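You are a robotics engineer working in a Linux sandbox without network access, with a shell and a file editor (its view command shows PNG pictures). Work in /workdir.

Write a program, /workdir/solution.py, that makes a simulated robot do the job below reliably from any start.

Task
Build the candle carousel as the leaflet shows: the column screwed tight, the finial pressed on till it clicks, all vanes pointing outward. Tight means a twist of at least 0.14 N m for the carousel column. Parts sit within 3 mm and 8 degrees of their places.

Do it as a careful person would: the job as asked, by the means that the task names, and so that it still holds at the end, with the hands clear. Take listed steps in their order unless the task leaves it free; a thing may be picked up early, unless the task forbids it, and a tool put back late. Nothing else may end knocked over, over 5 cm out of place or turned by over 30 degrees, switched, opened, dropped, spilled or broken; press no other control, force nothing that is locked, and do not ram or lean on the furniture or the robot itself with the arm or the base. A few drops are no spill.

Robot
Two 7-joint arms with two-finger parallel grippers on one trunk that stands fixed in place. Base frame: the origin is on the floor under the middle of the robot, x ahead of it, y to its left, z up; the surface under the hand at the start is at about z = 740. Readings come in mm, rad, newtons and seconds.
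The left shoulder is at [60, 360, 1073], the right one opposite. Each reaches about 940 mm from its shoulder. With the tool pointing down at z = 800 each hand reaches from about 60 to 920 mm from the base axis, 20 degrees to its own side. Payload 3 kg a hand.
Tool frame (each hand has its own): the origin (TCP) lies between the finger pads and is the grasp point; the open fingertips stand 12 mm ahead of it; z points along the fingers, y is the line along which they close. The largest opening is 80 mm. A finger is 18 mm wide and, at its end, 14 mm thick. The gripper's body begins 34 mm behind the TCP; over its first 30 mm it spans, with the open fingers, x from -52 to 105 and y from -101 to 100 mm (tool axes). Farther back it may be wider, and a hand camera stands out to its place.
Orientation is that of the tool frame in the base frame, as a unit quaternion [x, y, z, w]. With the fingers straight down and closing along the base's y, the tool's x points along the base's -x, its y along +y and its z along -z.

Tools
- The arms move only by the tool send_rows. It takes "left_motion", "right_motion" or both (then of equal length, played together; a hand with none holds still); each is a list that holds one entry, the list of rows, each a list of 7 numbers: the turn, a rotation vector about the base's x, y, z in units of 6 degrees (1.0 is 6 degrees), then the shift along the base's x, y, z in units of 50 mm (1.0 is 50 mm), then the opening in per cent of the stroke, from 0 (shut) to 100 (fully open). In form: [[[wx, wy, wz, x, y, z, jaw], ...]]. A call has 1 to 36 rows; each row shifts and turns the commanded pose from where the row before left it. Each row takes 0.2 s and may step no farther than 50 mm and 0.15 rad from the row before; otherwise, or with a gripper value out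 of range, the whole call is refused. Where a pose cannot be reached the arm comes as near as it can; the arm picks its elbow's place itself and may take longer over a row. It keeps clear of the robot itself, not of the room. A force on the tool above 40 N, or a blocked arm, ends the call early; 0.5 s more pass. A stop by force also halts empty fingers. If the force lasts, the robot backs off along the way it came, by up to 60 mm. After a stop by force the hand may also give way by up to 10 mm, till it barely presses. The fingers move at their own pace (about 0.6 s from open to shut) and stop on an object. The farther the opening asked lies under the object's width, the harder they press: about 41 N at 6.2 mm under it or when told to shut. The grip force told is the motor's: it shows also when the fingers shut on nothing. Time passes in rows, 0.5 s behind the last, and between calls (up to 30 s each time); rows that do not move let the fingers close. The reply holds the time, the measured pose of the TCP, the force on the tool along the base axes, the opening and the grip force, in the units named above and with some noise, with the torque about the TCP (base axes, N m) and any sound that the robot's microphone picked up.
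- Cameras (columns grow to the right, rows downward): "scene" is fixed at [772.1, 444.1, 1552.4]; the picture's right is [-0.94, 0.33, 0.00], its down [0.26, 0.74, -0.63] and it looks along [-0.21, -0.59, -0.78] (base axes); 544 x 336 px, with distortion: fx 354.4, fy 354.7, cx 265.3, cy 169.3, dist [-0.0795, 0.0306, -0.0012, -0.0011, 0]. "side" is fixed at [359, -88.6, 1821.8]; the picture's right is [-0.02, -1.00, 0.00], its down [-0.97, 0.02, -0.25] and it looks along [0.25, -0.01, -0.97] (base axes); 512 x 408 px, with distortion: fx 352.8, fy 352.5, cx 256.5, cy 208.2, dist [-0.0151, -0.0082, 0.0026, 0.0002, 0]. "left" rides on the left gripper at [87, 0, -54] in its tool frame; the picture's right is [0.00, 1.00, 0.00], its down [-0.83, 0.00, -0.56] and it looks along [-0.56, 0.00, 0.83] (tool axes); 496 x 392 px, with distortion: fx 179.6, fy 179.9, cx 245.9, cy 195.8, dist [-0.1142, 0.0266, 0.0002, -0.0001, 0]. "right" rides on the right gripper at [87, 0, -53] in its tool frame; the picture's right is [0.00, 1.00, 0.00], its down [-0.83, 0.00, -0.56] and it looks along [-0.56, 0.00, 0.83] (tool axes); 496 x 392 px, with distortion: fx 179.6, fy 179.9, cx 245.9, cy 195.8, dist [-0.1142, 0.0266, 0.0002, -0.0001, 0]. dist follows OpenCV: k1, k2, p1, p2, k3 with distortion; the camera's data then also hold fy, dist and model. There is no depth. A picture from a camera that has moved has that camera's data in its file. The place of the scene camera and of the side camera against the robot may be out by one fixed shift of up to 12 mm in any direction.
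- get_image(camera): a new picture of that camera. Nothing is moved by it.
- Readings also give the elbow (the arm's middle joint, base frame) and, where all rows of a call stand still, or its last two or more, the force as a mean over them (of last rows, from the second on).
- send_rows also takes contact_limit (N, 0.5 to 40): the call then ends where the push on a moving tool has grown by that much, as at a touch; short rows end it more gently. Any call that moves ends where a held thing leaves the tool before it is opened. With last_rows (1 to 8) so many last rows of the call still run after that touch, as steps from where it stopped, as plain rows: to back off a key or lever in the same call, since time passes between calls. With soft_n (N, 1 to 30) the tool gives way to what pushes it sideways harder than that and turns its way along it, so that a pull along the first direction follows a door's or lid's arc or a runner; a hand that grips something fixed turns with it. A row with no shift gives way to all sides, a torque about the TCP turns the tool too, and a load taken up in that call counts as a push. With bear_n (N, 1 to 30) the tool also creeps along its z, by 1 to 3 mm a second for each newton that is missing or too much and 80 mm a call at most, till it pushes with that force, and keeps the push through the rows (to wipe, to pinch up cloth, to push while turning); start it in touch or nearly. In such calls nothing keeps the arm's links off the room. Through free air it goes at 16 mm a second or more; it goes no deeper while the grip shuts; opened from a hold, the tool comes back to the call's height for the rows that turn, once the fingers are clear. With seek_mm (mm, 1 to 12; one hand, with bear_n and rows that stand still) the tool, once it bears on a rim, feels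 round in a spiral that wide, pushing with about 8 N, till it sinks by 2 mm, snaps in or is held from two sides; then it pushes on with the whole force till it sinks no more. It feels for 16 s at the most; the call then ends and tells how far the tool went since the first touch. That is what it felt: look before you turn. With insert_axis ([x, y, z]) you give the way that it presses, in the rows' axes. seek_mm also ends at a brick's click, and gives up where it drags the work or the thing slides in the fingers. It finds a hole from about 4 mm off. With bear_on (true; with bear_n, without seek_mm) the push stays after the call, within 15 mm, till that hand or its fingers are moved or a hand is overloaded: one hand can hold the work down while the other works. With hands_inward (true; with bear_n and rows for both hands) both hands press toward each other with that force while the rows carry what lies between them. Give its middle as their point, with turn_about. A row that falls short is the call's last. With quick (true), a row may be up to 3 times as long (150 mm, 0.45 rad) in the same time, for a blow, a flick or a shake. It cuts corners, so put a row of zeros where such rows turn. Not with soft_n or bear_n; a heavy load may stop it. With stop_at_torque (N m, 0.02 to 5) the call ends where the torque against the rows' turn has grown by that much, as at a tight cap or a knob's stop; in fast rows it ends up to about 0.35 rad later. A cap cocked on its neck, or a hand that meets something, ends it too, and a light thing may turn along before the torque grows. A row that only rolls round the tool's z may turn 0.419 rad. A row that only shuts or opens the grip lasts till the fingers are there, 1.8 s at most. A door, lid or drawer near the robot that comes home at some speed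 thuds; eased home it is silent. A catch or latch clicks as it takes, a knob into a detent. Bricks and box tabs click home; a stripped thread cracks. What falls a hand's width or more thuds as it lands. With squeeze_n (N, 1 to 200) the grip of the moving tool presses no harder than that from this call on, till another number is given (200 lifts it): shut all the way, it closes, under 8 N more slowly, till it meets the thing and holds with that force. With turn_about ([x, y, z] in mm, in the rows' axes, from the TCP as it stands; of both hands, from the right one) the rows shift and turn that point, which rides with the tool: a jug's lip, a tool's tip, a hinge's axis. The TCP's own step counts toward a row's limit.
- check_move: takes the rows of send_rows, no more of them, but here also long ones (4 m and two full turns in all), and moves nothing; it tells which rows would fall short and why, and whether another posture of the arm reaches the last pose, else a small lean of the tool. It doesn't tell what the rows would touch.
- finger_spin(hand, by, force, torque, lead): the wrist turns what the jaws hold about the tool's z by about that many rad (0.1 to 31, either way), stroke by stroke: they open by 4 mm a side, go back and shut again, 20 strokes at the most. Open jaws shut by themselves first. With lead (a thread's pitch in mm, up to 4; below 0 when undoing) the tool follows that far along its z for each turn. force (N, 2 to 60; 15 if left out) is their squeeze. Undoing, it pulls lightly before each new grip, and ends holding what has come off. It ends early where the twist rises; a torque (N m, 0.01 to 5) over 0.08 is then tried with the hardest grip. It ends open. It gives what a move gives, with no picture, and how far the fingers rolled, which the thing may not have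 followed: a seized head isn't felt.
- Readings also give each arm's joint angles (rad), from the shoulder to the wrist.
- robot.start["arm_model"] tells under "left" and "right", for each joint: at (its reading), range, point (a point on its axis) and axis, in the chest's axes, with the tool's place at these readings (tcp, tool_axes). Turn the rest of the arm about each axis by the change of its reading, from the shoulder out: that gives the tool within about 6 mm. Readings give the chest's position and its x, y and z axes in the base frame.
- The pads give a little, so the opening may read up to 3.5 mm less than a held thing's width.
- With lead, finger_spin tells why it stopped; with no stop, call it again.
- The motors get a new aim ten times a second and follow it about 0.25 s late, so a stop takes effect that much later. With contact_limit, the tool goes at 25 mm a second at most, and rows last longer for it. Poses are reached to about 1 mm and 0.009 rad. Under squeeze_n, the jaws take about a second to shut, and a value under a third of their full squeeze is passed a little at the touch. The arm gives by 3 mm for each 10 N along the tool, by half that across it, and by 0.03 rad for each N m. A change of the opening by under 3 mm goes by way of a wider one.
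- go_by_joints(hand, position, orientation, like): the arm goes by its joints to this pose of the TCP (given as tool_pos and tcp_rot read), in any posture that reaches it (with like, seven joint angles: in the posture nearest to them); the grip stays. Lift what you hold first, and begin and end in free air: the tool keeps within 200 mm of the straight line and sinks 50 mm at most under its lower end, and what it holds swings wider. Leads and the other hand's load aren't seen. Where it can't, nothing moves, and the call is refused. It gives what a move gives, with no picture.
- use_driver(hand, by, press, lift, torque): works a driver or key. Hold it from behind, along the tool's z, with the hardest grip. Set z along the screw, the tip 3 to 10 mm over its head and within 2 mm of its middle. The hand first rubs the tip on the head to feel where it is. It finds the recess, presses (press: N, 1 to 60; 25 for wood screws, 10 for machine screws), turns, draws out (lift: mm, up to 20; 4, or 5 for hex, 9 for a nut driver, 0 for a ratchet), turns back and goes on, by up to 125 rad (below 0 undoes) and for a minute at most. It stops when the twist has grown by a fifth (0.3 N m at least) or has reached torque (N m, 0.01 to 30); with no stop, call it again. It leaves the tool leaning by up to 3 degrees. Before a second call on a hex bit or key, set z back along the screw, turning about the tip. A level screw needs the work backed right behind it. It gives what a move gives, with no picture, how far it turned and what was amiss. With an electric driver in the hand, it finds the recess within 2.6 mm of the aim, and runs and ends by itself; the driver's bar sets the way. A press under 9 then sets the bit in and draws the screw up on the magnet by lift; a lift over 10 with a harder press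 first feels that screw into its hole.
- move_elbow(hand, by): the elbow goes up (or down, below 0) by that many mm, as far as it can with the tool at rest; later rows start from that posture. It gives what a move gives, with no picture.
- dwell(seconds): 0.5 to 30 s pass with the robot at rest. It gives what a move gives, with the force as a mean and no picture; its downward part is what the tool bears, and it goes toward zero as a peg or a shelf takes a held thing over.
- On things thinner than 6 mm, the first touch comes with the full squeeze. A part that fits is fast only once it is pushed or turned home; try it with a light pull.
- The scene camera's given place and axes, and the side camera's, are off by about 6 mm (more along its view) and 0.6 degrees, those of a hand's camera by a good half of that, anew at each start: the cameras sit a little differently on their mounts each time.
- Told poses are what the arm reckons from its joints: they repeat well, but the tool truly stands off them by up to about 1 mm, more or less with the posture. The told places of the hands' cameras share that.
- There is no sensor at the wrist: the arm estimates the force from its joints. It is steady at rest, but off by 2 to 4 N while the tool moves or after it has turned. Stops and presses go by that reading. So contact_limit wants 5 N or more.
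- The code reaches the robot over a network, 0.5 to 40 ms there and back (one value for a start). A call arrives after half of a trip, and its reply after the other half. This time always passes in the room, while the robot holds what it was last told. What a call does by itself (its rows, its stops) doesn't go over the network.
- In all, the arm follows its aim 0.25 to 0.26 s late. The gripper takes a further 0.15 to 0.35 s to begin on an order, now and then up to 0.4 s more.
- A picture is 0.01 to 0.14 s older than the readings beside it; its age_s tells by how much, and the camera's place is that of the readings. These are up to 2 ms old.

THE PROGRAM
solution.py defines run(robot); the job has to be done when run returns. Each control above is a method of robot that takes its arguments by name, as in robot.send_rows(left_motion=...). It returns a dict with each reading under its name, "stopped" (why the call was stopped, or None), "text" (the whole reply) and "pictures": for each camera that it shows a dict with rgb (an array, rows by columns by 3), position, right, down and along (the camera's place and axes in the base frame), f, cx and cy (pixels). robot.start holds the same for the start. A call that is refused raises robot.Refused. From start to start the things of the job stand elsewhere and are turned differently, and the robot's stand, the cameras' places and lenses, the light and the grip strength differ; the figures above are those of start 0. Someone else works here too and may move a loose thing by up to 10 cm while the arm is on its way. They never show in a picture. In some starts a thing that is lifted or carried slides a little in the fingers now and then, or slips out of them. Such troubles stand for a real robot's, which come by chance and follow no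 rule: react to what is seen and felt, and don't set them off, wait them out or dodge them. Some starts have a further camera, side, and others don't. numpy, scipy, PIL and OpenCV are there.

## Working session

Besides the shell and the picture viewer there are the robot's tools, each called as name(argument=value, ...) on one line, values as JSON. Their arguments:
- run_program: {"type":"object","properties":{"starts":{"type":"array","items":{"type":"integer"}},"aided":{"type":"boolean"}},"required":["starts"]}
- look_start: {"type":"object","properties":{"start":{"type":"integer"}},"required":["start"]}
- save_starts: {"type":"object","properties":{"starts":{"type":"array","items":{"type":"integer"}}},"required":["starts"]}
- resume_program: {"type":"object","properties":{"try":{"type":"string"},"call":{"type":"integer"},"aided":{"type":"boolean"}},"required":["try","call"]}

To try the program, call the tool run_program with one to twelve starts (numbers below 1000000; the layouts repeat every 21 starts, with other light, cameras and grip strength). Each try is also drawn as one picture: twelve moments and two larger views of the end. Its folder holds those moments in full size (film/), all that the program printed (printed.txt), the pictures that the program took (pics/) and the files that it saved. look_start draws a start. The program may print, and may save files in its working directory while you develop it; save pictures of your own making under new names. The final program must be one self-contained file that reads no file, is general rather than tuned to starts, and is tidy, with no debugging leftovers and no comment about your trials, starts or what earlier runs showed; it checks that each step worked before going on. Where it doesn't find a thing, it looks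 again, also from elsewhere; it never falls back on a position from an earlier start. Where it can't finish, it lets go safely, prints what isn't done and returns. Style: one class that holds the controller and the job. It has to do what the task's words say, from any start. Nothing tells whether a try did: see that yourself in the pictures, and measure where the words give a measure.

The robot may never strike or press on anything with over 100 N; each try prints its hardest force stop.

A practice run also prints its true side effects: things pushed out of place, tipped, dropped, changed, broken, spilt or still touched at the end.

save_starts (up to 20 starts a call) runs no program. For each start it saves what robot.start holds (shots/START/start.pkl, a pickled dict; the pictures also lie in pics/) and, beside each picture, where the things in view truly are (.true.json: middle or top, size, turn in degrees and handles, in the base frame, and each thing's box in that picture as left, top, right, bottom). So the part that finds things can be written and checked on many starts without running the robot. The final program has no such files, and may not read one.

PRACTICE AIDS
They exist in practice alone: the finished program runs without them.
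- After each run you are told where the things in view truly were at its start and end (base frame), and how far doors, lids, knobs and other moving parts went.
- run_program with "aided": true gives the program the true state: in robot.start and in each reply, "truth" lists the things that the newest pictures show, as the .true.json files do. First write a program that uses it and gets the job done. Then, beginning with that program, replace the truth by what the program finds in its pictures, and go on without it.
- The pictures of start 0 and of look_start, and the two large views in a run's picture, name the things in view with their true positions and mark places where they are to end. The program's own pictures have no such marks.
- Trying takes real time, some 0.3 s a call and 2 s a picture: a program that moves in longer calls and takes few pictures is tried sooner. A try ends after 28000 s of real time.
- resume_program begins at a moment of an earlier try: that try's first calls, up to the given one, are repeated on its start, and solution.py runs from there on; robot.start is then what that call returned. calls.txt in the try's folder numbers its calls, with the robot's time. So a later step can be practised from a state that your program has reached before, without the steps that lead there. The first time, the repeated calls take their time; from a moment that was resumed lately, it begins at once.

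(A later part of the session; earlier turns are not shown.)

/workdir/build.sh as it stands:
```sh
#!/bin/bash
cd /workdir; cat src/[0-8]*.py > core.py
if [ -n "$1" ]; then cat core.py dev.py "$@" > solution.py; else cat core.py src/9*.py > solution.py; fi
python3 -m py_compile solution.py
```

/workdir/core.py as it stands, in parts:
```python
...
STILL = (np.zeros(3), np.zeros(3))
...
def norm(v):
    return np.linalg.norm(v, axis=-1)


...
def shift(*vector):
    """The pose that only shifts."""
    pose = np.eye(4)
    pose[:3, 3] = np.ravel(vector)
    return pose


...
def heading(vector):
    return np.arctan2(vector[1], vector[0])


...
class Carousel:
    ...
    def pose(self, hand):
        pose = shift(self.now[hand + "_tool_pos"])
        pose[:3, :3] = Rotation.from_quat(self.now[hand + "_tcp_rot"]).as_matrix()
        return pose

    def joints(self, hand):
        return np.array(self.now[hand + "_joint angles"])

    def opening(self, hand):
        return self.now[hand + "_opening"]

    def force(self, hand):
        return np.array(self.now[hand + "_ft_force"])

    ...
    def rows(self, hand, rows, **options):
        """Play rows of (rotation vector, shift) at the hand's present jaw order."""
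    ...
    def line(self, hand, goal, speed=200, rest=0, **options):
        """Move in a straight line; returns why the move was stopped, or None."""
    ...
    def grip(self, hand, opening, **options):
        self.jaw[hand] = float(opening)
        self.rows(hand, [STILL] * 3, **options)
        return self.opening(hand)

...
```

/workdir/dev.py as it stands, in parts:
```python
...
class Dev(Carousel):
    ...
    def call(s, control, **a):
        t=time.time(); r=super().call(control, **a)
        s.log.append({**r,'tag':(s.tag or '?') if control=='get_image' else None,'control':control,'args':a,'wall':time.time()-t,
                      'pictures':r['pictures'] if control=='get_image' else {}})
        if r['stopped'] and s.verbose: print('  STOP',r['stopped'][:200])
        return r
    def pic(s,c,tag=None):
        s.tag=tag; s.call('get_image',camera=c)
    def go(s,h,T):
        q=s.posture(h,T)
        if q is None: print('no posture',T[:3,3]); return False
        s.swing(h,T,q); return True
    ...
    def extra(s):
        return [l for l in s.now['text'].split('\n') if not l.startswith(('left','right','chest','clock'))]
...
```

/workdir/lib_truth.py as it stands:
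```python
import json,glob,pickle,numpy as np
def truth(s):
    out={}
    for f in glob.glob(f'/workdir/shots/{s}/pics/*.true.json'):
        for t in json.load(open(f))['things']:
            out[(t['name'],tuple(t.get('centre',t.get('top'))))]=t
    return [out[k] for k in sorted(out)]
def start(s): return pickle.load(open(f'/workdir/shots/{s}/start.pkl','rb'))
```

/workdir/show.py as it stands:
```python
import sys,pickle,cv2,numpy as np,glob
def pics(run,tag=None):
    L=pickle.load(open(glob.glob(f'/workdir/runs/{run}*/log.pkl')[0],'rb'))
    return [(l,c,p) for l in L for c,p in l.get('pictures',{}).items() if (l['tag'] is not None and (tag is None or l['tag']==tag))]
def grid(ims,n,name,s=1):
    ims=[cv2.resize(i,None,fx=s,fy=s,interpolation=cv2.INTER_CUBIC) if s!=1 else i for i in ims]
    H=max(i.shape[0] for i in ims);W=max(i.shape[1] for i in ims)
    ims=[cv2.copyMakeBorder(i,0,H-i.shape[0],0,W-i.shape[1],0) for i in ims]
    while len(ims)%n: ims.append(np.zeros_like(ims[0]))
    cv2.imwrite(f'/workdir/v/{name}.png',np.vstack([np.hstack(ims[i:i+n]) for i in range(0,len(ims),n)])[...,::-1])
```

```bash
cd /workdir; cat m1.py; echo ----; cat m3.py; echo ----; cat m5.py; echo ----; cat m8.py; python3 -c "
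from lib_truth import *
import json
for t in truth(0): print(t)
"
```

```text
from vlib import *
def corr(x): return shift(x[:3])@turn(deg(x[3:6]))
def mdl(key):
  def model(x,v):
    C=inverse(getattr(v,key)@corr(x[:6])); eye=inverse(C)[:3,3]
    cx,cy,yaw,zt,R,rr,ro=x[6:13]
    P,T=circle([cx,cy,zt],R,120); nrm=unit((P-[cx,cy,zt])); far=((eye-P)*nrm).sum(1)<-5
    Ps,Ts,M=[P],[T],[far]
    P,T=circle([cx,cy,x[13]],x[14],120); Ps.append(P);Ts.append(T);M.append(((eye-P)*nrm).sum(1)>25)
    for k in range(3):
        c=np.r_[cx,cy,zt]+ro*bearing(deg(yaw+120*k)); P,T=circle(c,rr,40); Ps.append(P);Ts.append(T);M.append(((eye-P)*unit(P-c)).sum(1)>20)
    P=apply(C,np.vstack(Ps)); return P,np.vstack(Ts)@C[:3,:3].T,np.concatenate(M)&fingermask(v,P)
  return model
if __name__=='__main__':
  for run,b in(('006_start0',[587,-150]),('006_start1',[637,-150])):
    for h in HANDS:
        V=views(run,'base',h)
        for key in('told','alt'):
            x,r,D,sd=gfit(V,mdl(key),[0]*6+b+[0,760,91,23,58,740,91],(10,6,3,2,1.5),prior=lambda x:np.r_[x[:3]/10,x[3:6]])
            print(run,h,key,x,np.array(r))
  print(sd)
  m=mdl('alt'); grid([overlay(v,prj(v,m(x,v)[0])[d[0]],[130,90,370,290],3) for v,d in list(zip(V,D))[:4]],2,'a')
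----
from m1 import *
from lib_truth import start
import pickle
def pad(g,opening):
    xa,zb,d0,d1=g; P=[];T=[]
    for s in(1,-1):
        for dy in np.linspace(3.5,8,5):
            P+=[[xa,s*(opening/2+dy),11],[-9,s*(opening/2+dy),zb]];T+=[Y,Y]
        for z in np.linspace(-7,6,10):
            P.append([9,s*(opening/2+d0+d1*z),z]);T.append(Z)
    return np.array(P),np.array(T)
def pm(g):
    def model(x,v):
        C=inverse(MOUNT@corr(np.r_[x[:3],getattr(v,'rot',[0,0,0])])); P,T=pad(g if g is not None else x[3:7],v.opening)
        return apply(C,P),T@C[:3,:3].T,np.ones(len(P),bool)
    return model
def coarse(v,g):
    gray=cv2.GaussianBlur(v.rgb.astype(np.float32).mean(2),(0,0),1); best=None
    import itertools
    C=inverse(MOUNT); P=np.array([[x,s*(v.opening/2+y),z] for s in(1,-1) for x,y,z in[(9,7.5,-3),(9,7.5,2),(9,7.5,8),(9,3,8),(-6,3,-4.5),(-6,7,-4.5),(0,7,-4.5)]])
    Q=np.array([[x,s*(v.opening/2+y),z] for s in(1,-1) for x,y,z in[(9,11,-3),(9,11,2),(9,11,8),(9,4,13),(9,7,13),(-10,4,-6.5),(-10,7,-6.5)]])
    def val(P,d):
        uv=np.round(prj(v,apply(C,P)-d)).astype(int); return np.log(gray[uv[:,1],uv[:,0]]+10).mean()
    return max(itertools.product(np.arange(-7,7.1,1),np.arange(-7,7.1,1),np.arange(-8,8.1,2)),key=lambda d:val(Q,np.array(d))-val(P,np.array(d)))
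if __name__=='__main__':
    g=[7.5,-10,10,0]; CAL=pickle.load(open('cal.pkl','rb'))
    for run in('006_start0','006_start1'):
        for h in HANDS:
            V=views(run,'pads',h)
            for v in V: v.rot=CAL[run,h,'alt',1][3:]
            x,r,D,sd=gfit(V,pm(None),[*coarse(V[0],g)]+g,(3,2,1.5),prior=lambda x:np.r_[(x[3:4]-7.5)*10]); print(run,h,x,np.array(r),CAL[run,h,'alt',1][:3])
    g=x[3:]; A=[]
    for s in range(40):
        st=start(s)
        for h in HANDS:
            v=mk(st,h,st['pictures'][h]); x,r,D,sd=gfit([v],pm(g),coarse(v,g),(3,2,1.5)); A.append([*x,r[0]])
    A=np.array(A); print(A.mean(0),A.std(0),np.median(A,0),A.min(0),A.max(0)); print(A[:4])
----
from m3 import *
def pad2(g,opening):
    xa,zb,d0,d1,xo=g; P=[];T=[]
    for s in(1,-1):
        for dy in np.linspace(3.5,7,5):
            P+=[[xa,s*(opening/2+dy),11],[-9,s*(opening/2+dy),zb]];T+=[Y,Y]
        for z in np.linspace(-3,7,10):
            P.append([xo,s*(opening/2+d0+d1*z),z]);T.append(Z)
    return np.array(P),np.array(T)
def pm2(g,free=False):
    def model(x,v):
        C=inverse(MOUNT@corr(np.r_[x[:3],0,0,0])); P,T=pad2(np.r_[x[3:7],9] if free else g,v.opening)
        return apply(C,P),T@C[:3,:3].T,np.ones(len(P),bool)
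    return model
g=np.array([8.2,-5,9.3,0,9])
VS=[mk(st,h,st['pictures'][h]) for st in map(start,range(40)) for h in HANDS]
X0=[np.array(coarse(v,g)) for v in VS]
X0=[gfit([v],pm2(g),x,(3,2,1.5))[0] for v,x in zip(VS,X0)]
X0=np.array(X0); print(np.median(X0,0)); X0=X0-np.median(X0,0)
# shape with the translations held at zero mean
for v,x in zip(VS,X0): v.x=x
def m(x,v):
    C=inverse(MOUNT@corr(np.r_[v.x,0,0,0])); P,T=pad2(np.r_[x,9],v.opening); return apply(C,P),T@C[:3,:3].T,np.ones(len(P),bool)
pass
for it in range(3):
    g[:4],r,D,sd=gfit(VS[:40],m,g[:4],(2,1.5)); print(g,np.mean(r))
    F=[gfit([v],pm2(g),v.x,(2,1.5)) for v in VS]; A=np.array([f[0] for f in F]); print(A.mean(0),A.std(0),np.percentile([f[1][0] for f in F],[50,90,100]))
    for v,x in zip(VS,A-A.mean(0)): v.x=x
print(A[:4])
for run in('006_start0','006_start1'):
    for h,x0 in zip(HANDS,A[:2] if run[-1]=='0' else A[2:4]):
        V=views(run,'pads',h); x,r,D,sd=gfit(V,pm2(g,True),[*x0,*g[:4]],(2,1.5),prior=lambda x:(x[3:4]-g[0])*10); print(run,h,x,np.array(r),sd)
grid([overlay(v,prj(v,pm2(g,True)(x,v)[0])[d[0]],[130,230,365,295],5) for v,d in list(zip(V,D))],1,'a')
----
from m7 import *
def lathe(prof,n=40):
    a=np.arange(n)*2*np.pi/n
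    return np.array([[r*np.cos(t),r*np.sin(t),z] for r,z in prof for t in a])
def fitheld(tag,shape,g,ztcp,fixed,box,k1=.5):
    V=views('005',tag,'left'); prep(V); g=np.array(g,float); n=len(g)
    nom=shift(0,0,ztcp)@turn(Y*np.pi); place=lambda x,v: v.C@nom@corr(np.r_[x[:5],0])
    x=np.r_[np.zeros(6),g]
    for reach,k in(((6,4,3),10),((2,2,1.5),k1),((1.5,1.5),.3)):
        m=mk_model(shape,x[6:],place)
        x,r,D,sd=gfit(V,m,x,reach,prior=lambda x:np.r_[(x[6:]-g)*k,(x[6:]-g)[fixed]*20,x[:3]*.5],ming=.1)
    print(tag,x[:5],x[6:],np.array(r)); return overlay(V[0],prj(V[0],m(x,V[0])[0])[D[0][0]],box,3.6)
ims=[fitheld('finial',lambda g:[lathe([(g[0],0),(g[0],g[1])]),lathe([(g[0],g[1]),(g[2],g[3]),(g[4],g[5]),(g[6],g[7]),(g[8],g[9])])],[9,10,10.5,13,10,21,7,28,1,37],28,[2,9],[205,55,295,175]),
 fitheld('hub',lambda g:[lathe([(g[0],0),(g[0],g[1])]),lathe([(g[2],g[1]),(g[2],g[3])]),lathe([(g[4],g[3]),(g[4],g[5])])],[42,14,9,36,3,44],38,[0,5],[165,65,335,185]),
 fitheld('column',lambda g:[lathe([(g[0],0),(g[1],g[2]),(g[3],g[4]),(g[5],g[6])]),lathe([(g[7],g[6]),(g[7],g[8])]),lathe([(g[7],g[8]),(g[9],g[10]),(g[9],g[11]),(g[12],g[13])]),lathe([(g[14],g[13]),(g[14],141)])],[18,19,6,17,16,12,23,11,84,14,87,114,7,119,2.5],115,[1],[205,15,295,245])]
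grid([np.hstack([cv2.copyMakeBorder(i,0,830-i.shape[0],0,0,0) for i in ims])],1,'a')
CAL1={'right':[-2.4,2.5,-0.5,-.5,.17,0]}
for run,cal,c,yaw in(('006_start1',CAL1['right'],[398,-229],-73),('006_start0',CAL0['right'],[535,-353],-155)):
    V=views(run,'hub')
    def m(x,v):
        C=inverse(v.alt@corr(np.array(cal)))@shift(x[8+3*v.i:11+3*v.i]); eye=inverse(C)[:3,3]; c=np.r_[x[:2],x[3]]
        P,T=circle(c,x[4],80); M=((eye-P)*unit(P-c)).sum(1)<-3; Ps,Ts,Ms=[P],[T],[M]
        for k in range(6):
            e=bearing(deg(x[2]+60*k)); t=np.cross(Z,e); u=np.linspace(-.6,.6,5)[:,None]
            for s in(1,-1):
                Ps+=[c+e*(x[5]+s*x[6])+u*t*x[7],c+e*x[5]+u*e*x[6]+s*t*x[7]]; Ts+=[np.tile(t,(5,1)),np.tile(e,(5,1))]; Ms+=[np.ones(5,bool)]*2
        P=np.vstack(Ps); M=np.concatenate(Ms)&~hits(ConvexHull(lathe([(10,0),(10,31)],12)+c).equations,eye,P); P=apply(C,P)
        return P,np.vstack(Ts)@C[:3,:3].T,M&fingermask(v,P)
    for i,v in enumerate(V): v.i=i
    x,r,D,sd=gfit(V,m,c+[yaw,754,42,32,5.3,3.8]+[0]*15,(3,2,1.5,1.5),prior=lambda x:x[8:]*3); print(x[:8],np.array(r),x[8:])
{'name': 'blue vane', 'centre': [435.0, -218.0, 751.0], 'size': [75.0, 27.0, 40.0], 'yaw': 75.0, 'tilt': 90, 'foot_top_z': [732.0, 769.0], 'box': [105, 128, 139, 150]}
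{'name': 'blue vane', 'centre': [644.0, -344.0, 765.0], 'size': [75.0, 27.0, 40.0], 'yaw': -94.0, 'tilt': 2, 'foot_top_z': [743.0, 787.0], 'box': [94, 211, 120, 225]}
{'name': 'blue vane', 'centre': [658.0, -487.0, 769.0], 'size': [75.0, 27.0, 40.0], 'yaw': 98.0, 'tilt': 90, 'foot_top_z': [734.0, 803.0], 'box': [59, 210, 70, 227]}
{'name': 'blue vane', 'centre': [688.0, 0.0, 751.0], 'size': [75.0, 27.0, 40.0], 'yaw': -19.0, 'tilt': 90, 'foot_top_z': [732.0, 769.0], 'box': [221, 215, 236, 237]}
{'name': 'blue vane', 'centre': [716.0, -209.0, 751.0], 'size': [75.0, 27.0, 40.0], 'yaw': 69.0, 'tilt': 90, 'foot_top_z': [732.0, 769.0], 'box': [147, 223, 171, 239]}
{'name': 'blue vane', 'centre': [793.0, -457.0, 751.0], 'size': [75.0, 27.0, 40.0], 'yaw': -150.0, 'tilt': 90, 'foot_top_z': [732.0, 769.0], 'box': [88, 240, 111, 254]}
{'name': 'carousel base', 'centre': [587.0, -150.0, 758.0], 'size': [182.0, 182.0, 36.0], 'yaw': -90.0, 'tilt': 0, 'foot_top_z': [740.0, 776.0], 'box': [131, 165, 202, 227]}
{'name': 'carousel column', 'centre': [489.0, -501.0, 811.0], 'size': [38.0, 38.0, 141.0], 'yaw': -19.0, 'tilt': 0, 'foot_top_z': [740.0, 881.0], 'box': [-9, 157, 43, 189]}
{'name': 'red finial', 'centre': [614.0, -530.0, 758.0], 'size': [21.0, 21.0, 37.0], 'yaw': 167.0, 'tilt': 0, 'foot_top_z': [740.0, 777.0], 'box': [42, 200, 57, 211]}
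{'name': 'tall tealight', 'centre': [371.0, -49.0, 749.0], 'size': [38.0, 38.0, 19.0], 'yaw': -135.0, 'tilt': 0, 'foot_top_z': [740.0, 759.0], 'box': [181, 98, 203, 120]}
{'name': 'tall tealight', 'centre': [447.0, -75.0, 749.0], 'size': [38.0, 38.0, 19.0], 'yaw': -30.0, 'tilt': 0, 'foot_top_z': [740.0, 759.0], 'box': [175, 136, 195, 156]}
{'name': 'tall tealight', 'centre': [466.0, 112.0, 749.0], 'size': [38.0, 38.0, 19.0], 'yaw': -79.0, 'tilt': 0, 'foot_top_z': [740.0, 759.0], 'box': [261, 144, 279, 164]}
{'name': 'tealight holder', 'centre': [543.0, -10.0, 746.0], 'size': [44.0, 44.0, 13.0], 'yaw': -67.0, 'tilt': 0, 'foot_top_z': [740.0, 753.0], 'box': [209, 174, 227, 192]}
{'name': 'tealight holder', 'centre': [584.0, 177.0, 746.0], 'size': [44.0, 44.0, 13.0], 'yaw': -104.0, 'tilt': 0, 'foot_top_z': [740.0, 753.0], 'box': [282, 188, 300, 205]}
{'name': 'tealight holder', 'centre': [728.0, 150.0, 746.0], 'size': [44.0, 44.0, 13.0], 'yaw': -91.0, 'tilt': 0, 'foot_top_z': [740.0, 753.0], 'box': [268, 229, 283, 242]}
{'name': 'vane hub', 'centre': [535.0, -353.0, 762.0], 'size': [83.0, 83.0, 44.0], 'yaw': -155.0, 'tilt': 0, 'foot_top_z': [740.0, 784.0], 'box': [73, 164, 109, 195]}
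```

View /workdir/start0/pics/000_side.png

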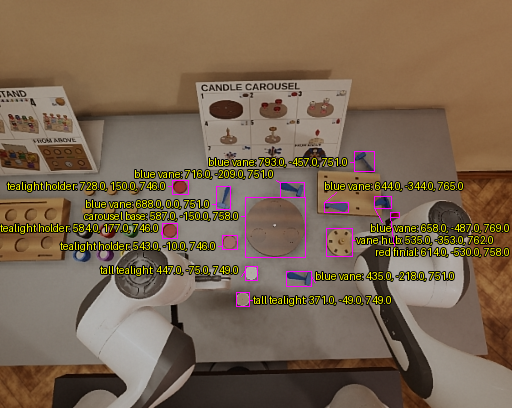

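```bash
cd /workdir; ls v; ls runs/009_start21 runs/008_start21; cat runs/008_start21/calls.txt | head -70; ls runs/004_start0/pics | head -30
```

```text
a.png
b.png
c.png
m0.png
m1.png
m2.png
s0_left.png
s0_right.png
s0_scene.png
s0_side.png
runs/008_start21:
calls.txt
film
film.png
log.pkl
pics
printed.txt
solution.py

runs/009_start21:
calls.txt
film
film.png
log.pkl
pics
printed.txt
solution.py
1 2.1 s go_by_joints
2 5.0 s go_by_joints
3 5.9 s send_rows
4 6.8 s send_rows
5 8.2 s send_rows
6 9.6 s send_rows
7 10.7 s send_rows
8 12.2 s send_rows
9 13.2 s send_rows
10 14.7 s send_rows
11 17.3 s send_rows
12 18.6 s send_rows
13 19.6 s send_rows
14 19.6 s get_image
15 19.7 s get_image
16 20.9 s send_rows
17 21.0 s get_image
18 21.0 s get_image
19 71.3 s finger_spin
20 71.3 s get_image
21 71.3 s get_image
22 115.4 s finger_spin
23 115.4 s get_image
24 115.5 s get_image
25 150.4 s finger_spin
26 150.4 s get_image
27 150.5 s get_image
28 151.8 s send_rows
29 153.0 s send_rows
30 154.1 s send_rows
31 156.2 s go_by_joints
32 157.3 s send_rows
33 159.1 s send_rows
34 160.8 s send_rows
35 161.9 s send_rows
36 163.9 s send_rows
37 164.8 s send_rows
38 166.6 s send_rows
39 168.3 s send_rows
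40 169.3 s send_rows
41 170.2 s send_rows
42 170.3 s get_image
43 170.3 s get_image
44 171.4 s send_rows
45 171.5 s get_image
46 171.5 s get_image
47 173.3 s send_rows
48 174.4 s send_rows
49 174.5 s get_image
50 174.5 s get_image
51 175.7 s send_rows
52 177.1 s send_rows
53 179.7 s send_rows
54 181.4 s send_rows
55 182.6 s send_rows
56 184.1 s send_rows
57 185.1 s send_rows
58 187.0 s send_rows
59 189.7 s send_rows
60 190.7 s send_rows
61 191.6 s send_rows
62 191.6 s get_image
63 191.7 s get_image
64 193.6 s send_rows
65 193.7 s get_image
66 193.7 s get_image
000_left.json
000_left.png
000_right.json
000_right.png
000_scene.json
000_scene.png
000_side.json
000_side.png
005_right.json
005_right.png
007_right.json
007_right.png
009_right.json
009_right.png
011_right.json
011_right.png
014_right.json
014_right.png
016_right.json
016_right.png
019_right.json
019_right.png
022_right.json
022_right.png
024_right.json
024_right.png
026_right.json
026_right.png
029_right.json
029_right.png
```

```bash
cd /workdir; cat > e7.py <<'EOF'
def experiment(s):
    h='right'; D=fingers_down; s.jaw[h]=0
    def col(): 
        s.pic('left','side'); return [(t['name'][-6:],t['centre'],t['yaw'],t['tilt']) for t in s.now['truth'] if t['name'] in('carousel column','carousel base')]
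    def roll(a,step,**k):
        n=int(np.ceil(abs(a)/step)); return s.rows(h,[(s.aim[h][:3,2]*a/n,np.zeros(3))]*n+[STILL]*k.pop('rest',0),**k)
    def st(tag,r=None): print(tag,s.pose(h)[:3,3],'yaw %.3f'%heading(s.pose(h)[:3,0]),'j7 %.2f'%s.joints(h)[6],'F',s.force(h),'tz',s.now[h+'_wrist_torque'][2],'op',s.opening(h),[x[:120] for x in s.extra()])
    p=s.pose(h)[:3,3]
    s.grip(h,40); s.line(h,shift(0,0,12)@s.aim[h],50); roll(-3.1-s.joints(h)[6],0.41)
    s.grip(h,0,squeeze_n=200); st('grip')
    for k in range(8):
        z=s.pose(h)[2,3]
        a=1.6-s.joints(h)[6]
        r=roll(a,0.25,bear_n=12,stop_at_torque=0.15); st('stroke %.1f'%a); print('   ',col())
        if r: break
        s.grip(h,40); s.aim[h]=s.pose(h); s.aim[h][:2,3]=s.aim[h][:2,3]; roll(-4.7,0.41); s.grip(h,0); st('regrip')
    s.call('dwell',seconds=1); st('dwell')
    s.grip(h,40); st('open'); s.aim[h]=s.pose(h); roll(-1.2-s.joints(h)[6],0.41); roll(.1,.05,rest=3); st('free'); s.grip(h,0); st('shut')
    for k in range(14):
        roll(0.04,0.04,bear_n=25,rest=3); st('step')
        if k%4==3: print('   ',col())
EOF
./build.sh e7.py
```

```text
(no output)
```

resume_program(try="008_start21", call=18, aided=true)

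```text
start 21: the program ran to its end; ended at 143 s after 66 calls; force stops 0; side effects: carousel column is still touched; picture: runs/010_start21/film.png
truly, at the start (base frame, mm): carousel base middle [587.0, -150.0, 758.0], turned -90.0 degrees; tealight holder middle [584.0, 177.0, 746.0], turned -104.0 degrees; tall tealight middle [466.0, 112.0, 749.0], turned -79.0 degrees; tealight holder middle [728.0, 150.0, 746.0], turned -91.0 degrees; tall tealight middle [447.0, -75.0, 749.0], turned -30.0 degrees; tealight holder middle [543.0, -10.0, 746.0], turned -67.0 degrees; tall tealight middle [371.0, -49.0, 749.0], turned -135.0 degrees; vane hub middle [535.0, -353.0, 762.0], turned -155.0 degrees; blue vane middle [644.0, -344.0, 765.0], turned -94.0 degrees; blue vane middle [716.0, -209.0, 751.0], turned 69.0 degrees; blue vane middle [688.0, 0.0, 751.0], turned -19.0 degrees; blue vane middle [658.0, -487.0, 769.0], turned 98.0 degrees; blue vane middle [435.0, -218.0, 751.0], turned 75.0 degrees; blue vane middle [793.0, -457.0, 751.0], turned -150.0 degrees; carousel column middle [489.0, -501.0, 811.0], turned -19.0 degrees; red finial middle [614.0, -530.0, 758.0], turned 167.0 degrees
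truly, at the end (base frame, mm): carousel base middle [587.0, -150.0, 758.0], turned -90.0 degrees; tealight holder middle [584.0, 177.0, 746.0], turned -104.0 degrees; tall tealight middle [466.0, 112.0, 749.0], turned -79.0 degrees; tealight holder middle [728.0, 150.0, 746.0], turned -91.0 degrees; tall tealight middle [447.0, -75.0, 749.0], turned -30.0 degrees; tealight holder middle [543.0, -10.0, 746.0], turned -67.0 degrees; tall tealight middle [371.0, -49.0, 749.0], turned -135.0 degrees; vane hub middle [535.0, -353.0, 762.0], turned -155.0 degrees; blue vane middle [644.0, -344.0, 765.0], turned -94.0 degrees; blue vane middle [716.0, -209.0, 751.0], turned 69.0 degrees; blue vane middle [688.0, 0.0, 751.0], turned -19.0 degrees; blue vane middle [658.0, -487.0, 769.0], turned 98.0 degrees; blue vane middle [435.0, -218.0, 751.0], turned 75.0 degrees; blue vane middle [793.0, -457.0, 751.0], turned -150.0 degrees; carousel column middle [587.0, -150.0, 837.0], turned -45.0 degrees; red finial middle [614.0, -530.0, 758.0], turned 167.0 degrees
6  874.3] yaw 0.696 j7 -3.10 F [-10.5   2.9  14.7] tz -0.14 op 26.9 []
stroke 4.7 [ 586.6 -149.6  873. ] yaw 2.272 j7 1.24 F [-1.1 -0.3 12. ] tz -0.03 op 26.9 []
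    [('l base', [587.0, -150.0, 758.0], -90.0, 0), ('column', [587.0, -150.0, 837.0], -145.0, 0)]
regrip [ 587.7 -149.7  873.9] yaw 0.694 j7 -3.10 F [-11.1   1.6  14.7] tz -0.07 op 26.9 []
stroke 4.7 [ 586.8 -149.5  873.1] yaw 2.268 j7 1.23 F [ 0.5 -1.6 10.4] tz -0.09 op 26.6 []
    [('l base', [587.0, -150.0, 758.0], -90.0, 0), ('column', [587.0, -150.0, 837.0], -161.0, 0)]
regrip [ 587.6 -149.6  873.9] yaw 0.688 j7 -3.10 F [-8.8  1.4 14.1] tz -0.14 op 26.9 []
dwell [ 587.6 -149.6  873.9] yaw 0.688 j7 -3.10 F [-8.8  1.4 14. ] tz -0.12 op 26.9 []
open [ 587.5 -149.6  874. ] yaw 0.688 j7 -3.10 F [-6.8  3.1  1.2] tz -0.14 op 40.0 []
free [ 587.4 -150.3  873.5] yaw -1.313 j7 -1.29 F [-8.1 -0.7 13.7] tz -0.1 op 40.0 []
shut [ 587.5 -150.6  873.7] yaw -1.314 j7 -1.28 F [-8.8 -1.  14.2] tz -0.1 op 27.2 []
step [ 587.5 -150.6  873.7] yaw -1.351 j7 -1.25 F [-9.5 -3.1 24.9] tz -0.16 op 27.2 []
step [ 587.5 -150.6  873.7] yaw -1.391 j7 -1.21 F [-10.   -3.2  24.8] tz -0.16 op 27.2 []
step [ 587.5 -150.6  873.7] yaw -1.434 j7 -1.17 F [-10.   -2.   25.1] tz -0.13 op 27.2 []
step [ 587.4 -150.6  873.7] yaw -1.472 j7 -1.14 F [-10.4  -2.   24.8] tz -0.11 op 27.2 []
    [('l base', [587.0, -150.0, 758.0], -90.0, 0), ('column', [587.0, -150.0, 837.0], -22.0, 0)]
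step [ 587.4 -150.6  873.7] yaw -1.511 j7 -1.10 F [-10.5  -2.8  25.2] tz -0.14 op 27.2 []
step [ 587.4 -150.6  873.7] yaw -1.554 j7 -1.06 F [-10.   -3.4  25. ] tz -0.11 op 27.2 []
step [ 587.4 -150.6  873.7] yaw -1.591 j7 -1.03 F [-10.5  -2.1  25.4] tz -0.07 op 27.2 []
step [ 587.4 -150.6  873.7] yaw -1.627 j7 -0.99 F [-9.8 -1.9 25.2] tz -0.12 op 27.2 []
    [('l base', [587.0, -150.0, 758.0], -90.0, 0), ('column', [587.0, -150.0, 837.0], -31.0, 0)]
step [ 587.4 -150.6  873.7] yaw -1.674 j7 -0.95 F [-9.7 -1.3 25. ] tz -0.17 op 27.2 []
step [ 587.3 -150.6  873.6] yaw -1.711 j7 -0.91 F [-8.8 -2.8 25.1] tz -0.08 op 27.2 []
step [ 587.3 -150.6  873.6] yaw -1.751 j7 -0.88 F [-8.9 -2.5 24.5] tz -0.07 op 27.2 []
step [ 587.3 -150.6  873.6] yaw -1.792 j7 -0.84 F [-9.9 -1.6 26.5] tz -0.11 op 27.2 []
    [('l base', [587.0, -150.0, 758.0], -90.0, 0), ('column', [587.0, -150.0, 837.0], -41.0, 0)]
step [ 587.3 -150.5  873.6] yaw -1.830 j7 -0.80 F [-9.5 -2.4 26. ] tz -0.05 op 27.2 []
step [ 587.3 -150.5  873.6] yaw -1.869 j7 -0.77 F [-9.1 -3.  25.4] tz -0.07 op 27.2 []
```

```bash
cd /workdir; head -24 runs/010_start21/printed.txt | cut -c1-200; python3 -c "
from show import *
P=pics('010','side'); grid([p['rgb'][60:330,130:370] for l,c,p in P[:3]],3,'a',2)"
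```

```text
grip [ 586.3 -150.1  887.9] yaw 0.405 j7 -2.85 F [-6.5  2.1  1.9] tz -0.06 op 26.2 []
stroke 4.5 [ 586.8 -150.3  886.2] yaw 2.237 j7 1.29 F [ 0.7 -3.3 11.7] tz -0.04 op 25.9 []
    [('l base', [587.0, -150.0, 758.0], -90.0, 0), ('column', [587.0, -150.0, 839.0], 85.0, 0)]
regrip [ 586.1 -150.8  880.1] yaw 0.647 j7 -3.08 F [-6.5  0.4  0.2] tz -0.13 op 26.2 []
stroke 4.7 [ 587.  -150.6  878.5] yaw 2.257 j7 1.25 F [ 4.3 -5.   8.5] tz 0.03 op 26.2 []
    [('l base', [587.0, -150.0, 758.0], -90.0, 0), ('column', [587.0, -150.0, 838.0], 176.0, 0)]
regrip [ 586.7 -150.3  874.4] yaw 0.681 j7 -3.10 F [-7.6  2.8  4.4] tz -0.11 op 26.9 []
stroke 4.7 [ 586.8 -150.5  873.3] yaw 2.268 j7 1.24 F [ 0.   0.2 13. ] tz -0.09 op 26.9 []
    [('l base', [587.0, -151.0, 758.0], -90.0, 0), ('column', [587.0, -151.0, 837.0], -86.0, 0)]
regrip [ 586.8 -150.2  873.9] yaw 0.679 j7 -3.08 F [-13.5   1.   14.9] tz -0.18 op 27.2 []
stroke 4.7 [ 587.1 -150.3  873.4] yaw 2.281 j7 1.22 F [-1.2 -3.2 11.9] tz 0.01 op 27.2 []
    [('l base', [587.0, -150.0, 758.0], -90.0, 0), ('column', [587.0, -150.0, 837.0], -108.0, 0)]
regrip [ 587.4 -150.3  874.1] yaw 0.698 j7 -3.11 F [-9.6  2.6 15.8] tz -0.16 op 26.6 []
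stroke 4.7 [ 586.8 -150.1  873.1] yaw 2.268 j7 1.24 F [-1.4 -0.1 14.1] tz -0.07 op 26.6 []
    [('l base', [587.0, -150.0, 758.0], -90.0, 0), ('column', [587.0, -151.0, 837.0], -121.0, 0)]
regrip [ 587.6 -149.6  874. ] yaw 0.681 j7 -3.09 F [-11.5  -1.   16.7] tz -0.14 op 26.9 []
stroke 4.7 [ 586.7 -149.5  873.1] yaw 2.280 j7 1.22 F [-0.7 -2.8 10.8] tz -0.06 op 26.9 []
    [('l base', [587.0, -150.0, 758.0], -90.0, 0), ('column', [587.0, -150.0, 837.0], -132.0, 0)]
regrip [ 588.  -149.6  874.3] yaw 0.696 j7 -3.10 F [-10.5   2.9  14.7] tz -0.14 op 26.9 []
stroke 4.7 [ 586.6 -149.6  873. ] yaw 2.272 j7 1.24 F [-1.1 -0.3 12. ] tz -0.03 op 26.9 []
    [('l base', [587.0, -150.0, 758.0], -90.0, 0), ('column', [587.0, -150.0, 837.0], -145.0, 0)]
regrip [ 587.7 -149.7  873.9] yaw 0.694 j7 -3.10 F [-11.1   1.6  14.7] tz -0.07 op 26.9 []
stroke 4.7 [ 586.8 -149.5  873.1] yaw 2.268 j7 1.23 F [ 0.5 -1.6 10.4] tz -0.09 op 26.6 []
    [('l base', [587.0, -150.0, 758.0], -90.0, 0), ('column', [587.0, -150.0, 837.0], -161.0, 0)]
```

View /workdir/v/a.png

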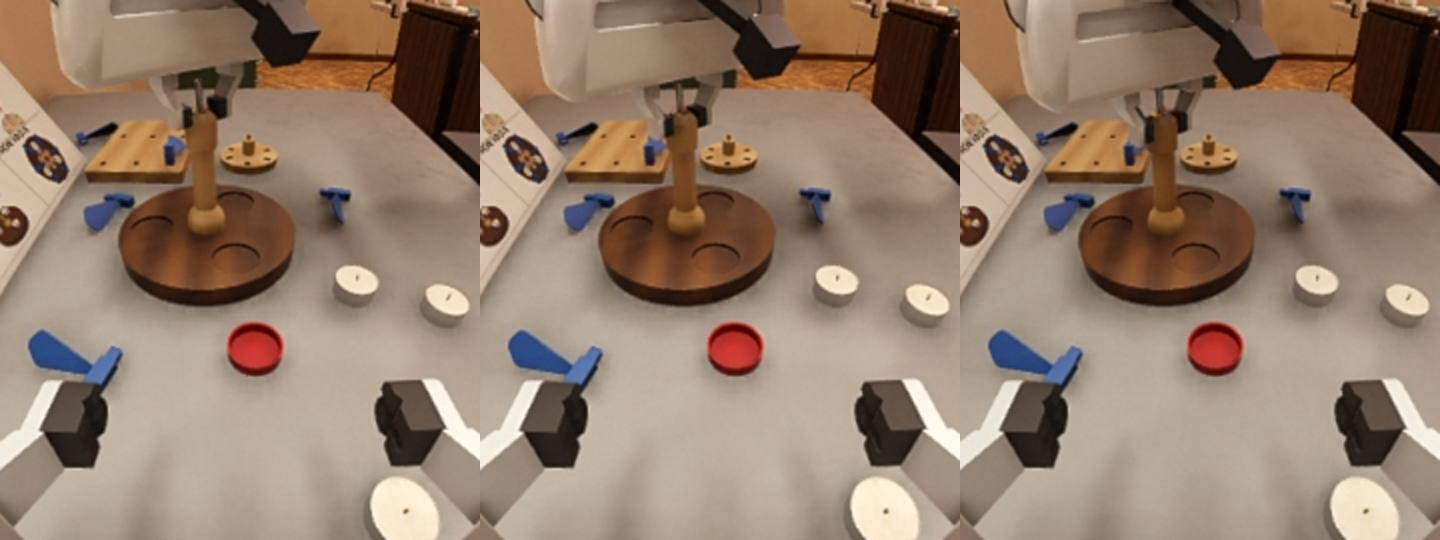

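```bash
cd /workdir
cat > e7.py <<'EOF'
def experiment(s):
    h='right'; D=fingers_down; s.jaw[h]=0
    def col(): 
        s.pic('left','side'); return [(t['name'][-6:],t['centre'],t['yaw']) for t in s.now['truth'] if t['name'] in('carousel column','carousel base')]
    def roll(a,step,move=np.zeros(3),**k):
        n=int(np.ceil(abs(a)/step)); return s.rows(h,[(s.aim[h][:3,2]*a/n,move/n)]*n+[STILL]*k.pop('rest',0),**k)
    def st(tag,r=None): print(tag,s.pose(h)[:3,3],'yaw %.3f'%heading(s.pose(h)[:3,0]),'j7 %.2f'%s.joints(h)[6],'F',s.force(h),'tz',s.now[h+'_wrist_torque'][2],'op',s.opening(h),[x[:120] for x in s.extra()])
    p=s.pose(h)[:3,3]; p[2]=882
    s.grip(h,40); s.aim[h]=s.pose(h); s.line(h,shift(p-s.aim[h][:3,3])@s.aim[h],50); roll(-3.1-s.joints(h)[6],0.41)
    s.grip(h,0,squeeze_n=200); st('grip')
    for k in range(8):
        a=1.6-s.joints(h)[6]
        r=roll(a,0.25,bear_n=12,stop_at_torque=0.15); st('stroke %.1f'%a); print('   ',col())
        if r: break
        p[2]-=1
        s.grip(h,40); s.aim[h]=s.pose(h); s.line(h,shift(p-s.aim[h][:3,3])@s.aim[h],50); roll(-4.7,0.41); s.grip(h,0)
    s.call('dwell',seconds=1); st('dwell')
    s.grip(h,40); st('open'); s.aim[h]=s.pose(h); s.line(h,shift(p-s.aim[h][:3,3])@s.aim[h],50); roll(-1.2-s.joints(h)[6],0.41); roll(.1,.05,rest=3); st('free'); s.grip(h,0); st('shut')
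    for k in range(12):
        roll(0.04,0.04,bear_n=25,rest=3); st('step')
        if k%4==3: print('   ',col())
EOF
./build.sh e7.py
```

```text
(no output)
```

resume_program(try="008_start21", call=18, aided=true)

```text
start 21: the program ran to its end; ended at 111 s after 57 calls; force stops 0; side effects: carousel column is still touched; picture: runs/011_start21/film.png
truly, at the start (base frame, mm): carousel base middle [587.0, -150.0, 758.0], turned -90.0 degrees; tealight holder middle [584.0, 177.0, 746.0], turned -104.0 degrees; tall tealight middle [466.0, 112.0, 749.0], turned -79.0 degrees; tealight holder middle [728.0, 150.0, 746.0], turned -91.0 degrees; tall tealight middle [447.0, -75.0, 749.0], turned -30.0 degrees; tealight holder middle [543.0, -10.0, 746.0], turned -67.0 degrees; tall tealight middle [371.0, -49.0, 749.0], turned -135.0 degrees; vane hub middle [535.0, -353.0, 762.0], turned -155.0 degrees; blue vane middle [644.0, -344.0, 765.0], turned -94.0 degrees; blue vane middle [716.0, -209.0, 751.0], turned 69.0 degrees; blue vane middle [688.0, 0.0, 751.0], turned -19.0 degrees; blue vane middle [658.0, -487.0, 769.0], turned 98.0 degrees; blue vane middle [435.0, -218.0, 751.0], turned 75.0 degrees; blue vane middle [793.0, -457.0, 751.0], turned -150.0 degrees; carousel column middle [489.0, -501.0, 811.0], turned -19.0 degrees; red finial middle [614.0, -530.0, 758.0], turned 167.0 degrees
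truly, at the end (base frame, mm): carousel base middle [586.0, -147.0, 758.0], turned -91.0 degrees; tealight holder middle [584.0, 177.0, 746.0], turned -104.0 degrees; tall tealight middle [466.0, 112.0, 749.0], turned -79.0 degrees; tealight holder middle [728.0, 150.0, 746.0], turned -91.0 degrees; tall tealight middle [447.0, -75.0, 749.0], turned -30.0 degrees; tealight holder middle [543.0, -10.0, 746.0], turned -67.0 degrees; tall tealight middle [371.0, -49.0, 749.0], turned -135.0 degrees; vane hub middle [535.0, -353.0, 762.0], turned -155.0 degrees; blue vane middle [644.0, -344.0, 765.0], turned -94.0 degrees; blue vane middle [716.0, -209.0, 751.0], turned 69.0 degrees; blue vane middle [688.0, 0.0, 751.0], turned -19.0 degrees; blue vane middle [658.0, -487.0, 769.0], turned 98.0 degrees; blue vane middle [435.0, -218.0, 751.0], turned 75.0 degrees; blue vane middle [793.0, -457.0, 751.0], turned -150.0 degrees; carousel column middle [586.0, -147.0, 835.0], turned -19.0 degrees; red finial middle [614.0, -530.0, 758.0], turned 167.0 degrees
873.3] yaw 2.264 j7 1.24 F [ 3.3 -5.1  9. ] tz -0.01 op 26.6 []
    [('l base', [586.0, -150.0, 758.0], -90.0), ('column', [586.0, -150.0, 837.0], -89.0)]
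stroke 4.7 [ 585.9 -150.6  872.2] yaw 2.250 j7 1.25 F [ 1.7 -5.2 13. ] tz -0.07 op 26.9 []
    [('l base', [586.0, -151.0, 758.0], -90.0), ('column', [586.0, -151.0, 836.0], 2.0)]
stroke 4.7 [ 585.4 -149.9  871.4] yaw 2.248 j7 1.24 F [ 0.1 -3.8  9.9] tz 0.0 op 26.9 []
    [('l base', [586.0, -151.0, 758.0], -90.0), ('column', [586.0, -151.0, 835.0], 94.0)]
stroke 4.7 [ 585.6 -149.3  871.1] yaw -1.333 j7 -1.29 F [-5.3  1.1  2.5] tz -0.01 op 26.9 ['stopped in row 10 (right hand): the torque grew by the amount asked; the commanded pose is now the measured one']
    [('l base', [585.0, -148.0, 758.0], -90.0), ('column', [585.0, -148.0, 835.0], -12.0)]
dwell [ 585.6 -149.3  871.1] yaw -1.335 j7 -1.29 F [-6.1  1.5  1.7] tz 0.05 op 26.9 []
open [ 585.6 -149.3  871.2] yaw -1.335 j7 -1.29 F [-5.   2.1  1.4] tz -0.12 op 40.0 []
free [ 586.8 -149.6  876.7] yaw -1.528 j7 -1.11 F [-5.4  3.5  0.9] tz -0.19 op 40.0 []
shut [ 586.4 -149.5  876.4] yaw -1.534 j7 -1.11 F [-7.6  3.8  0.4] tz -0.19 op 26.2 []
step [ 586.3 -148.3  875.4] yaw -1.574 j7 -1.07 F [-16.9   1.4  26. ] tz -0.02 op 26.2 []
step [ 586.  -148.6  874.8] yaw -1.605 j7 -1.04 F [-16.4   2.1  24.8] tz 0.17 op 26.2 []
step [ 586.  -148.6  874.6] yaw -1.646 j7 -1.01 F [-16.7   1.9  24.4] tz 0.28 op 26.2 []
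step [ 586.3 -148.3  874.2] yaw -1.681 j7 -0.97 F [-16.3   1.   24.9] tz 0.16 op 26.2 []
    [('l base', [586.0, -147.0, 758.0], -91.0), ('column', [586.0, -147.0, 835.0], -18.0)]
step [ 586.3 -148.3  873.9] yaw -1.715 j7 -0.94 F [-16.4   0.4  24.5] tz 0.33 op 26.6 []
step [ 586.2 -148.6  873.5] yaw -1.761 j7 -0.90 F [-17.3   1.3  25.1] tz 0.4 op 26.6 []
step [ 586.1 -148.8  873.3] yaw -1.802 j7 -0.86 F [-15.9   1.6  25. ] tz 0.34 op 26.9 []
step [ 586.1 -148.7  872.5] yaw -1.847 j7 -0.81 F [-15.8   0.3  24.8] tz 0.27 op 26.9 []
    [('l base', [586.0, -147.0, 758.0], -91.0), ('column', [586.0, -147.0, 835.0], -19.0)]
step [ 586.1 -148.5  871.7] yaw -1.889 j7 -0.77 F [-15.4   1.1  24.3] tz 0.13 op 27.2 []
step [ 585.9 -148.3  870.9] yaw -1.922 j7 -0.74 F [-15.4   1.8  24.4] tz 0.36 op 27.2 []
step [ 585.9 -148.3  870.9] yaw -1.960 j7 -0.71 F [-15.8   1.5  24.8] tz 0.32 op 26.9 []
step [ 585.9 -148.1  870.9] yaw -2.001 j7 -0.67 F [-16.2   0.3  26.3] tz 0.22 op 26.9 []
    [('l base', [586.0, -147.0, 758.0], -91.0), ('column', [586.0, -147.0, 835.0], -19.0)]
```

```bash
cd /workdir; head -16 runs/011_start21/printed.txt | cut -c1-230
```

```text
grip [ 586.5 -150.2  882.1] yaw 0.407 j7 -2.84 F [-6.6  2.3  2.3] tz 0.02 op 26.2 []
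stroke 4.4 [ 587.  -150.4  880.7] yaw 2.248 j7 1.28 F [ 2.1 -1.3 10.5] tz -0.02 op 26.2 []
    [('l base', [587.0, -150.0, 758.0], -90.0), ('column', [587.0, -150.0, 839.0], 86.0)]
stroke 4.7 [ 586.7 -150.2  874.3] yaw 2.280 j7 1.24 F [ 3.9 -3.   9.1] tz -0.07 op 26.6 []
    [('l base', [587.0, -150.0, 758.0], -90.0), ('column', [586.0, -150.0, 838.0], -179.0)]
stroke 4.7 [ 586.7 -150.5  873.3] yaw 2.264 j7 1.24 F [ 3.3 -5.1  9. ] tz -0.01 op 26.6 []
    [('l base', [586.0, -150.0, 758.0], -90.0), ('column', [586.0, -150.0, 837.0], -89.0)]
stroke 4.7 [ 585.9 -150.6  872.2] yaw 2.250 j7 1.25 F [ 1.7 -5.2 13. ] tz -0.07 op 26.9 []
    [('l base', [586.0, -151.0, 758.0], -90.0), ('column', [586.0, -151.0, 836.0], 2.0)]
stroke 4.7 [ 585.4 -149.9  871.4] yaw 2.248 j7 1.24 F [ 0.1 -3.8  9.9] tz 0.0 op 26.9 []
    [('l base', [586.0, -151.0, 758.0], -90.0), ('column', [586.0, -151.0, 835.0], 94.0)]
stroke 4.7 [ 585.6 -149.3  871.1] yaw -1.333 j7 -1.29 F [-5.3  1.1  2.5] tz -0.01 op 26.9 ['stopped in row 10 (right hand): the torque grew by the amount asked; the commanded pose is now the measured one']
    [('l base', [585.0, -148.0, 758.0], -90.0), ('column', [585.0, -148.0, 835.0], -12.0)]
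dwell [ 585.6 -149.3  871.1] yaw -1.335 j7 -1.29 F [-6.1  1.5  1.7] tz 0.05 op 26.9 []
open [ 585.6 -149.3  871.2] yaw -1.335 j7 -1.29 F [-5.   2.1  1.4] tz -0.12 op 40.0 []
free [ 586.8 -149.6  876.7] yaw -1.528 j7 -1.11 F [-5.4  3.5  0.9] tz -0.19 op 40.0 []
```

```bash
cd /workdir
cat > xh.py <<'EOF'
D=fingers_down
class Dev(Dev):
    def rep(s,h,tag): print(tag,'tcp',s.pose(h)[:3,3],'F',s.force(h),'tq',s.now[h+'_wrist_torque'],'op',s.opening(h),[x[:200] for x in s.extra()])
    def tr(s,*names,near=(586,-148),r=130):
        s.pic('right','own'); s.pic('left','side')
        print('   ',[(t['name'][-6:],t['centre'],t['yaw'],t['tilt']) for t in s.now['truth'] if t['name'] in names and norm(np.array(t['centre'][:2])-near)<r])
    def up(s,h,z=1030,sp=200): s.line(h,shift(0,0,z-s.aim[h][2,3])@s.aim[h],sp)
    def pick(s,h,p,op,yaw=0,sq=20,top=1030):
        s.jaw[h]=op; s.up(h,top); s.line(h,D([p[0],p[1],top],yaw)); s.line(h,D([p[0],p[1],p[2]+30],yaw)); s.line(h,D(p,yaw),60)
        s.grip(h,0,squeeze_n=sq); assert s.opening(h)>5; s.line(h,shift(0,0,20)@s.aim[h],50); s.line(h,D([p[0],p[1],top],yaw))
    def above(s,h,p,yaw=0,top=1030):
        s.line(h,D([p[0],p[1],top],yaw)); assert s.opening(h)>5; s.line(h,D([p[0],p[1],p[2]+15],yaw)); s.line(h,D(p,yaw),40)
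    def push(s,h,d,lim=6,sp=15): return s.line(h,shift(0,0,-d)@s.aim[h],sp,contact_limit=lim)
    def free(s,h,op): s.grip(h,op); s.aim[h]=s.pose(h); s.line(h,shift(0,0,50)@s.aim[h],100)
EOF
cat > e8.py <<'EOF'
def experiment(s):
    h='right'; s.jaw[h]=0
    s.free(h,40); s.up(h); B=np.array([586,-147.5,0]); s.go(h,D(B+[0,0,1030]))
    s.pick(h,[534.5,-353.2,773],36,sq=30); s.rep(h,'hub'); s.above(h,B+[0,0,764+141+33+4]); s.tr('vane hub'); s.push(h,35); s.rep(h,'hub on'); s.tr('vane hub','carousel base')
    s.free(h,36); s.tr('vane hub'); s.call('dwell',seconds=5); s.tr('vane hub')
    s.line('left',shift(0,0,70)@s.aim['left'])
    s.pick(h,[613.6,-530.1,760],40,sq=40); s.rep(h,'finial'); s.above(h,B+[0,0,764+141+44+20]); s.tr('red finial','vane hub'); s.push(h,40); s.rep(h,'finial touch'); s.tr('red finial','vane hub')
EOF
./build.sh xh.py e8.py
```

```text
(no output)
```

resume_program(try="011_start21", call=57, aided=true)

```text
start 21: the program ran to its end; ended at 142 s after 42 calls; force stops 0; side effects: carousel finial is still touched; picture: runs/012_start21/film.png
truly, at the start (base frame, mm): carousel base middle [587.0, -150.0, 758.0], turned -90.0 degrees; tealight holder middle [584.0, 177.0, 746.0], turned -104.0 degrees; tall tealight middle [466.0, 112.0, 749.0], turned -79.0 degrees; tealight holder middle [728.0, 150.0, 746.0], turned -91.0 degrees; tall tealight middle [447.0, -75.0, 749.0], turned -30.0 degrees; tealight holder middle [543.0, -10.0, 746.0], turned -67.0 degrees; tall tealight middle [371.0, -49.0, 749.0], turned -135.0 degrees; vane hub middle [535.0, -353.0, 762.0], turned -155.0 degrees; blue vane middle [644.0, -344.0, 765.0], turned -94.0 degrees; blue vane middle [716.0, -209.0, 751.0], turned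 69.0 degrees; blue vane middle [688.0, 0.0, 751.0], turned -19.0 degrees; blue vane middle [658.0, -487.0, 769.0], turned 98.0 degrees; blue vane middle [435.0, -218.0, 751.0], turned 75.0 degrees; blue vane middle [793.0, -457.0, 751.0], turned -150.0 degrees; carousel column middle [489.0, -501.0, 811.0], turned -19.0 degrees; red finial middle [614.0, -530.0, 758.0], turned 167.0 degrees
truly, at the end (base frame, mm): carousel base middle [585.0, -148.0, 758.0], turned -90.0 degrees; tealight holder middle [584.0, 177.0, 746.0], turned -104.0 degrees; tall tealight middle [466.0, 112.0, 749.0], turned -79.0 degrees; tealight holder middle [728.0, 150.0, 746.0], turned -91.0 degrees; tall tealight middle [447.0, -75.0, 749.0], turned -30.0 degrees; tealight holder middle [543.0, -10.0, 746.0], turned -67.0 degrees; tall tealight middle [371.0, -49.0, 749.0], turned -135.0 degrees; vane hub middle [586.0, -148.0, 903.0], turned -155.0 degrees; blue vane middle [644.0, -344.0, 765.0], turned -94.0 degrees; blue vane middle [716.0, -209.0, 751.0], turned 69.0 degrees; blue vane middle [688.0, 0.0, 751.0], turned -19.0 degrees; blue vane middle [658.0, -487.0, 769.0], turned 98.0 degrees; blue vane middle [435.0, -218.0, 751.0], turned 75.0 degrees; blue vane middle [793.0, -457.0, 751.0], turned -150.0 degrees; carousel column middle [585.0, -148.0, 835.0], turned -12.0 degrees; red finial middle [586.0, -147.0, 941.0], turned 167.0 degrees
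hub tcp [ 533.8 -353.5 1029.4] F [ 0.2  1.4 -1. ] tq [-0.1, -0.19, -0.15] op 17.0 []
    [('ne hub', [586.0, -148.0, 931.0], -155.0, 0)]
hub on tcp [ 585.7 -147.8  914. ] F [-0.5 -0.6 -0.3] tq [0.06, 0.04, 0.0] op 17.0 ["stopped in row 12 (right hand): the force on the tool changed by as much as was asked; the commanded pose now lies on the row's line, as far along as the tool got"]
    [('l base', [585.0, -148.0, 758.0], -90.0, 0), ('ne hub', [586.0, -148.0, 903.0], -155.0, 1)]
    [('ne hub', [585.0, -148.0, 903.0], -155.0, 0)]
    [('ne hub', [585.0, -148.0, 903.0], -155.0, 0)]
finial tcp [ 614.2 -529.4 1030.1] F [-0.3  0.5 -2.4] tq [-0.02, -0.13, -0.17] op 19.5 []
    [('ne hub', [585.0, -148.0, 903.0], -155.0, 0), ('finial', [587.0, -146.0, 968.0], 167.0, 0)]
finial touch tcp [ 585.8 -146.9  942.8] F [-0.4 -0.9 -0.6] tq [0.13, 0.01, -0.11] op 19.5 ["stopped in row 12 (right hand): the force on the tool changed by as much as was asked; the commanded pose now lies on the row's line, as far along as the tool got"]
    [('ne hub', [586.0, -148.0, 903.0], -155.0, 2), ('finial', [586.0, -147.0, 941.0], 167.0, 0)]
```

```bash
cd /workdir; tail -3 runs/012_start21/calls.txt; python3 -c "
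from show import *
P=pics('012','side'); grid([p['rgb'][30:270,150:350] for l,c,p in P],3,'a',2.3)"
```

```text
97 142.0 s send_rows
98 142.1 s get_image
99 142.1 s get_image
```

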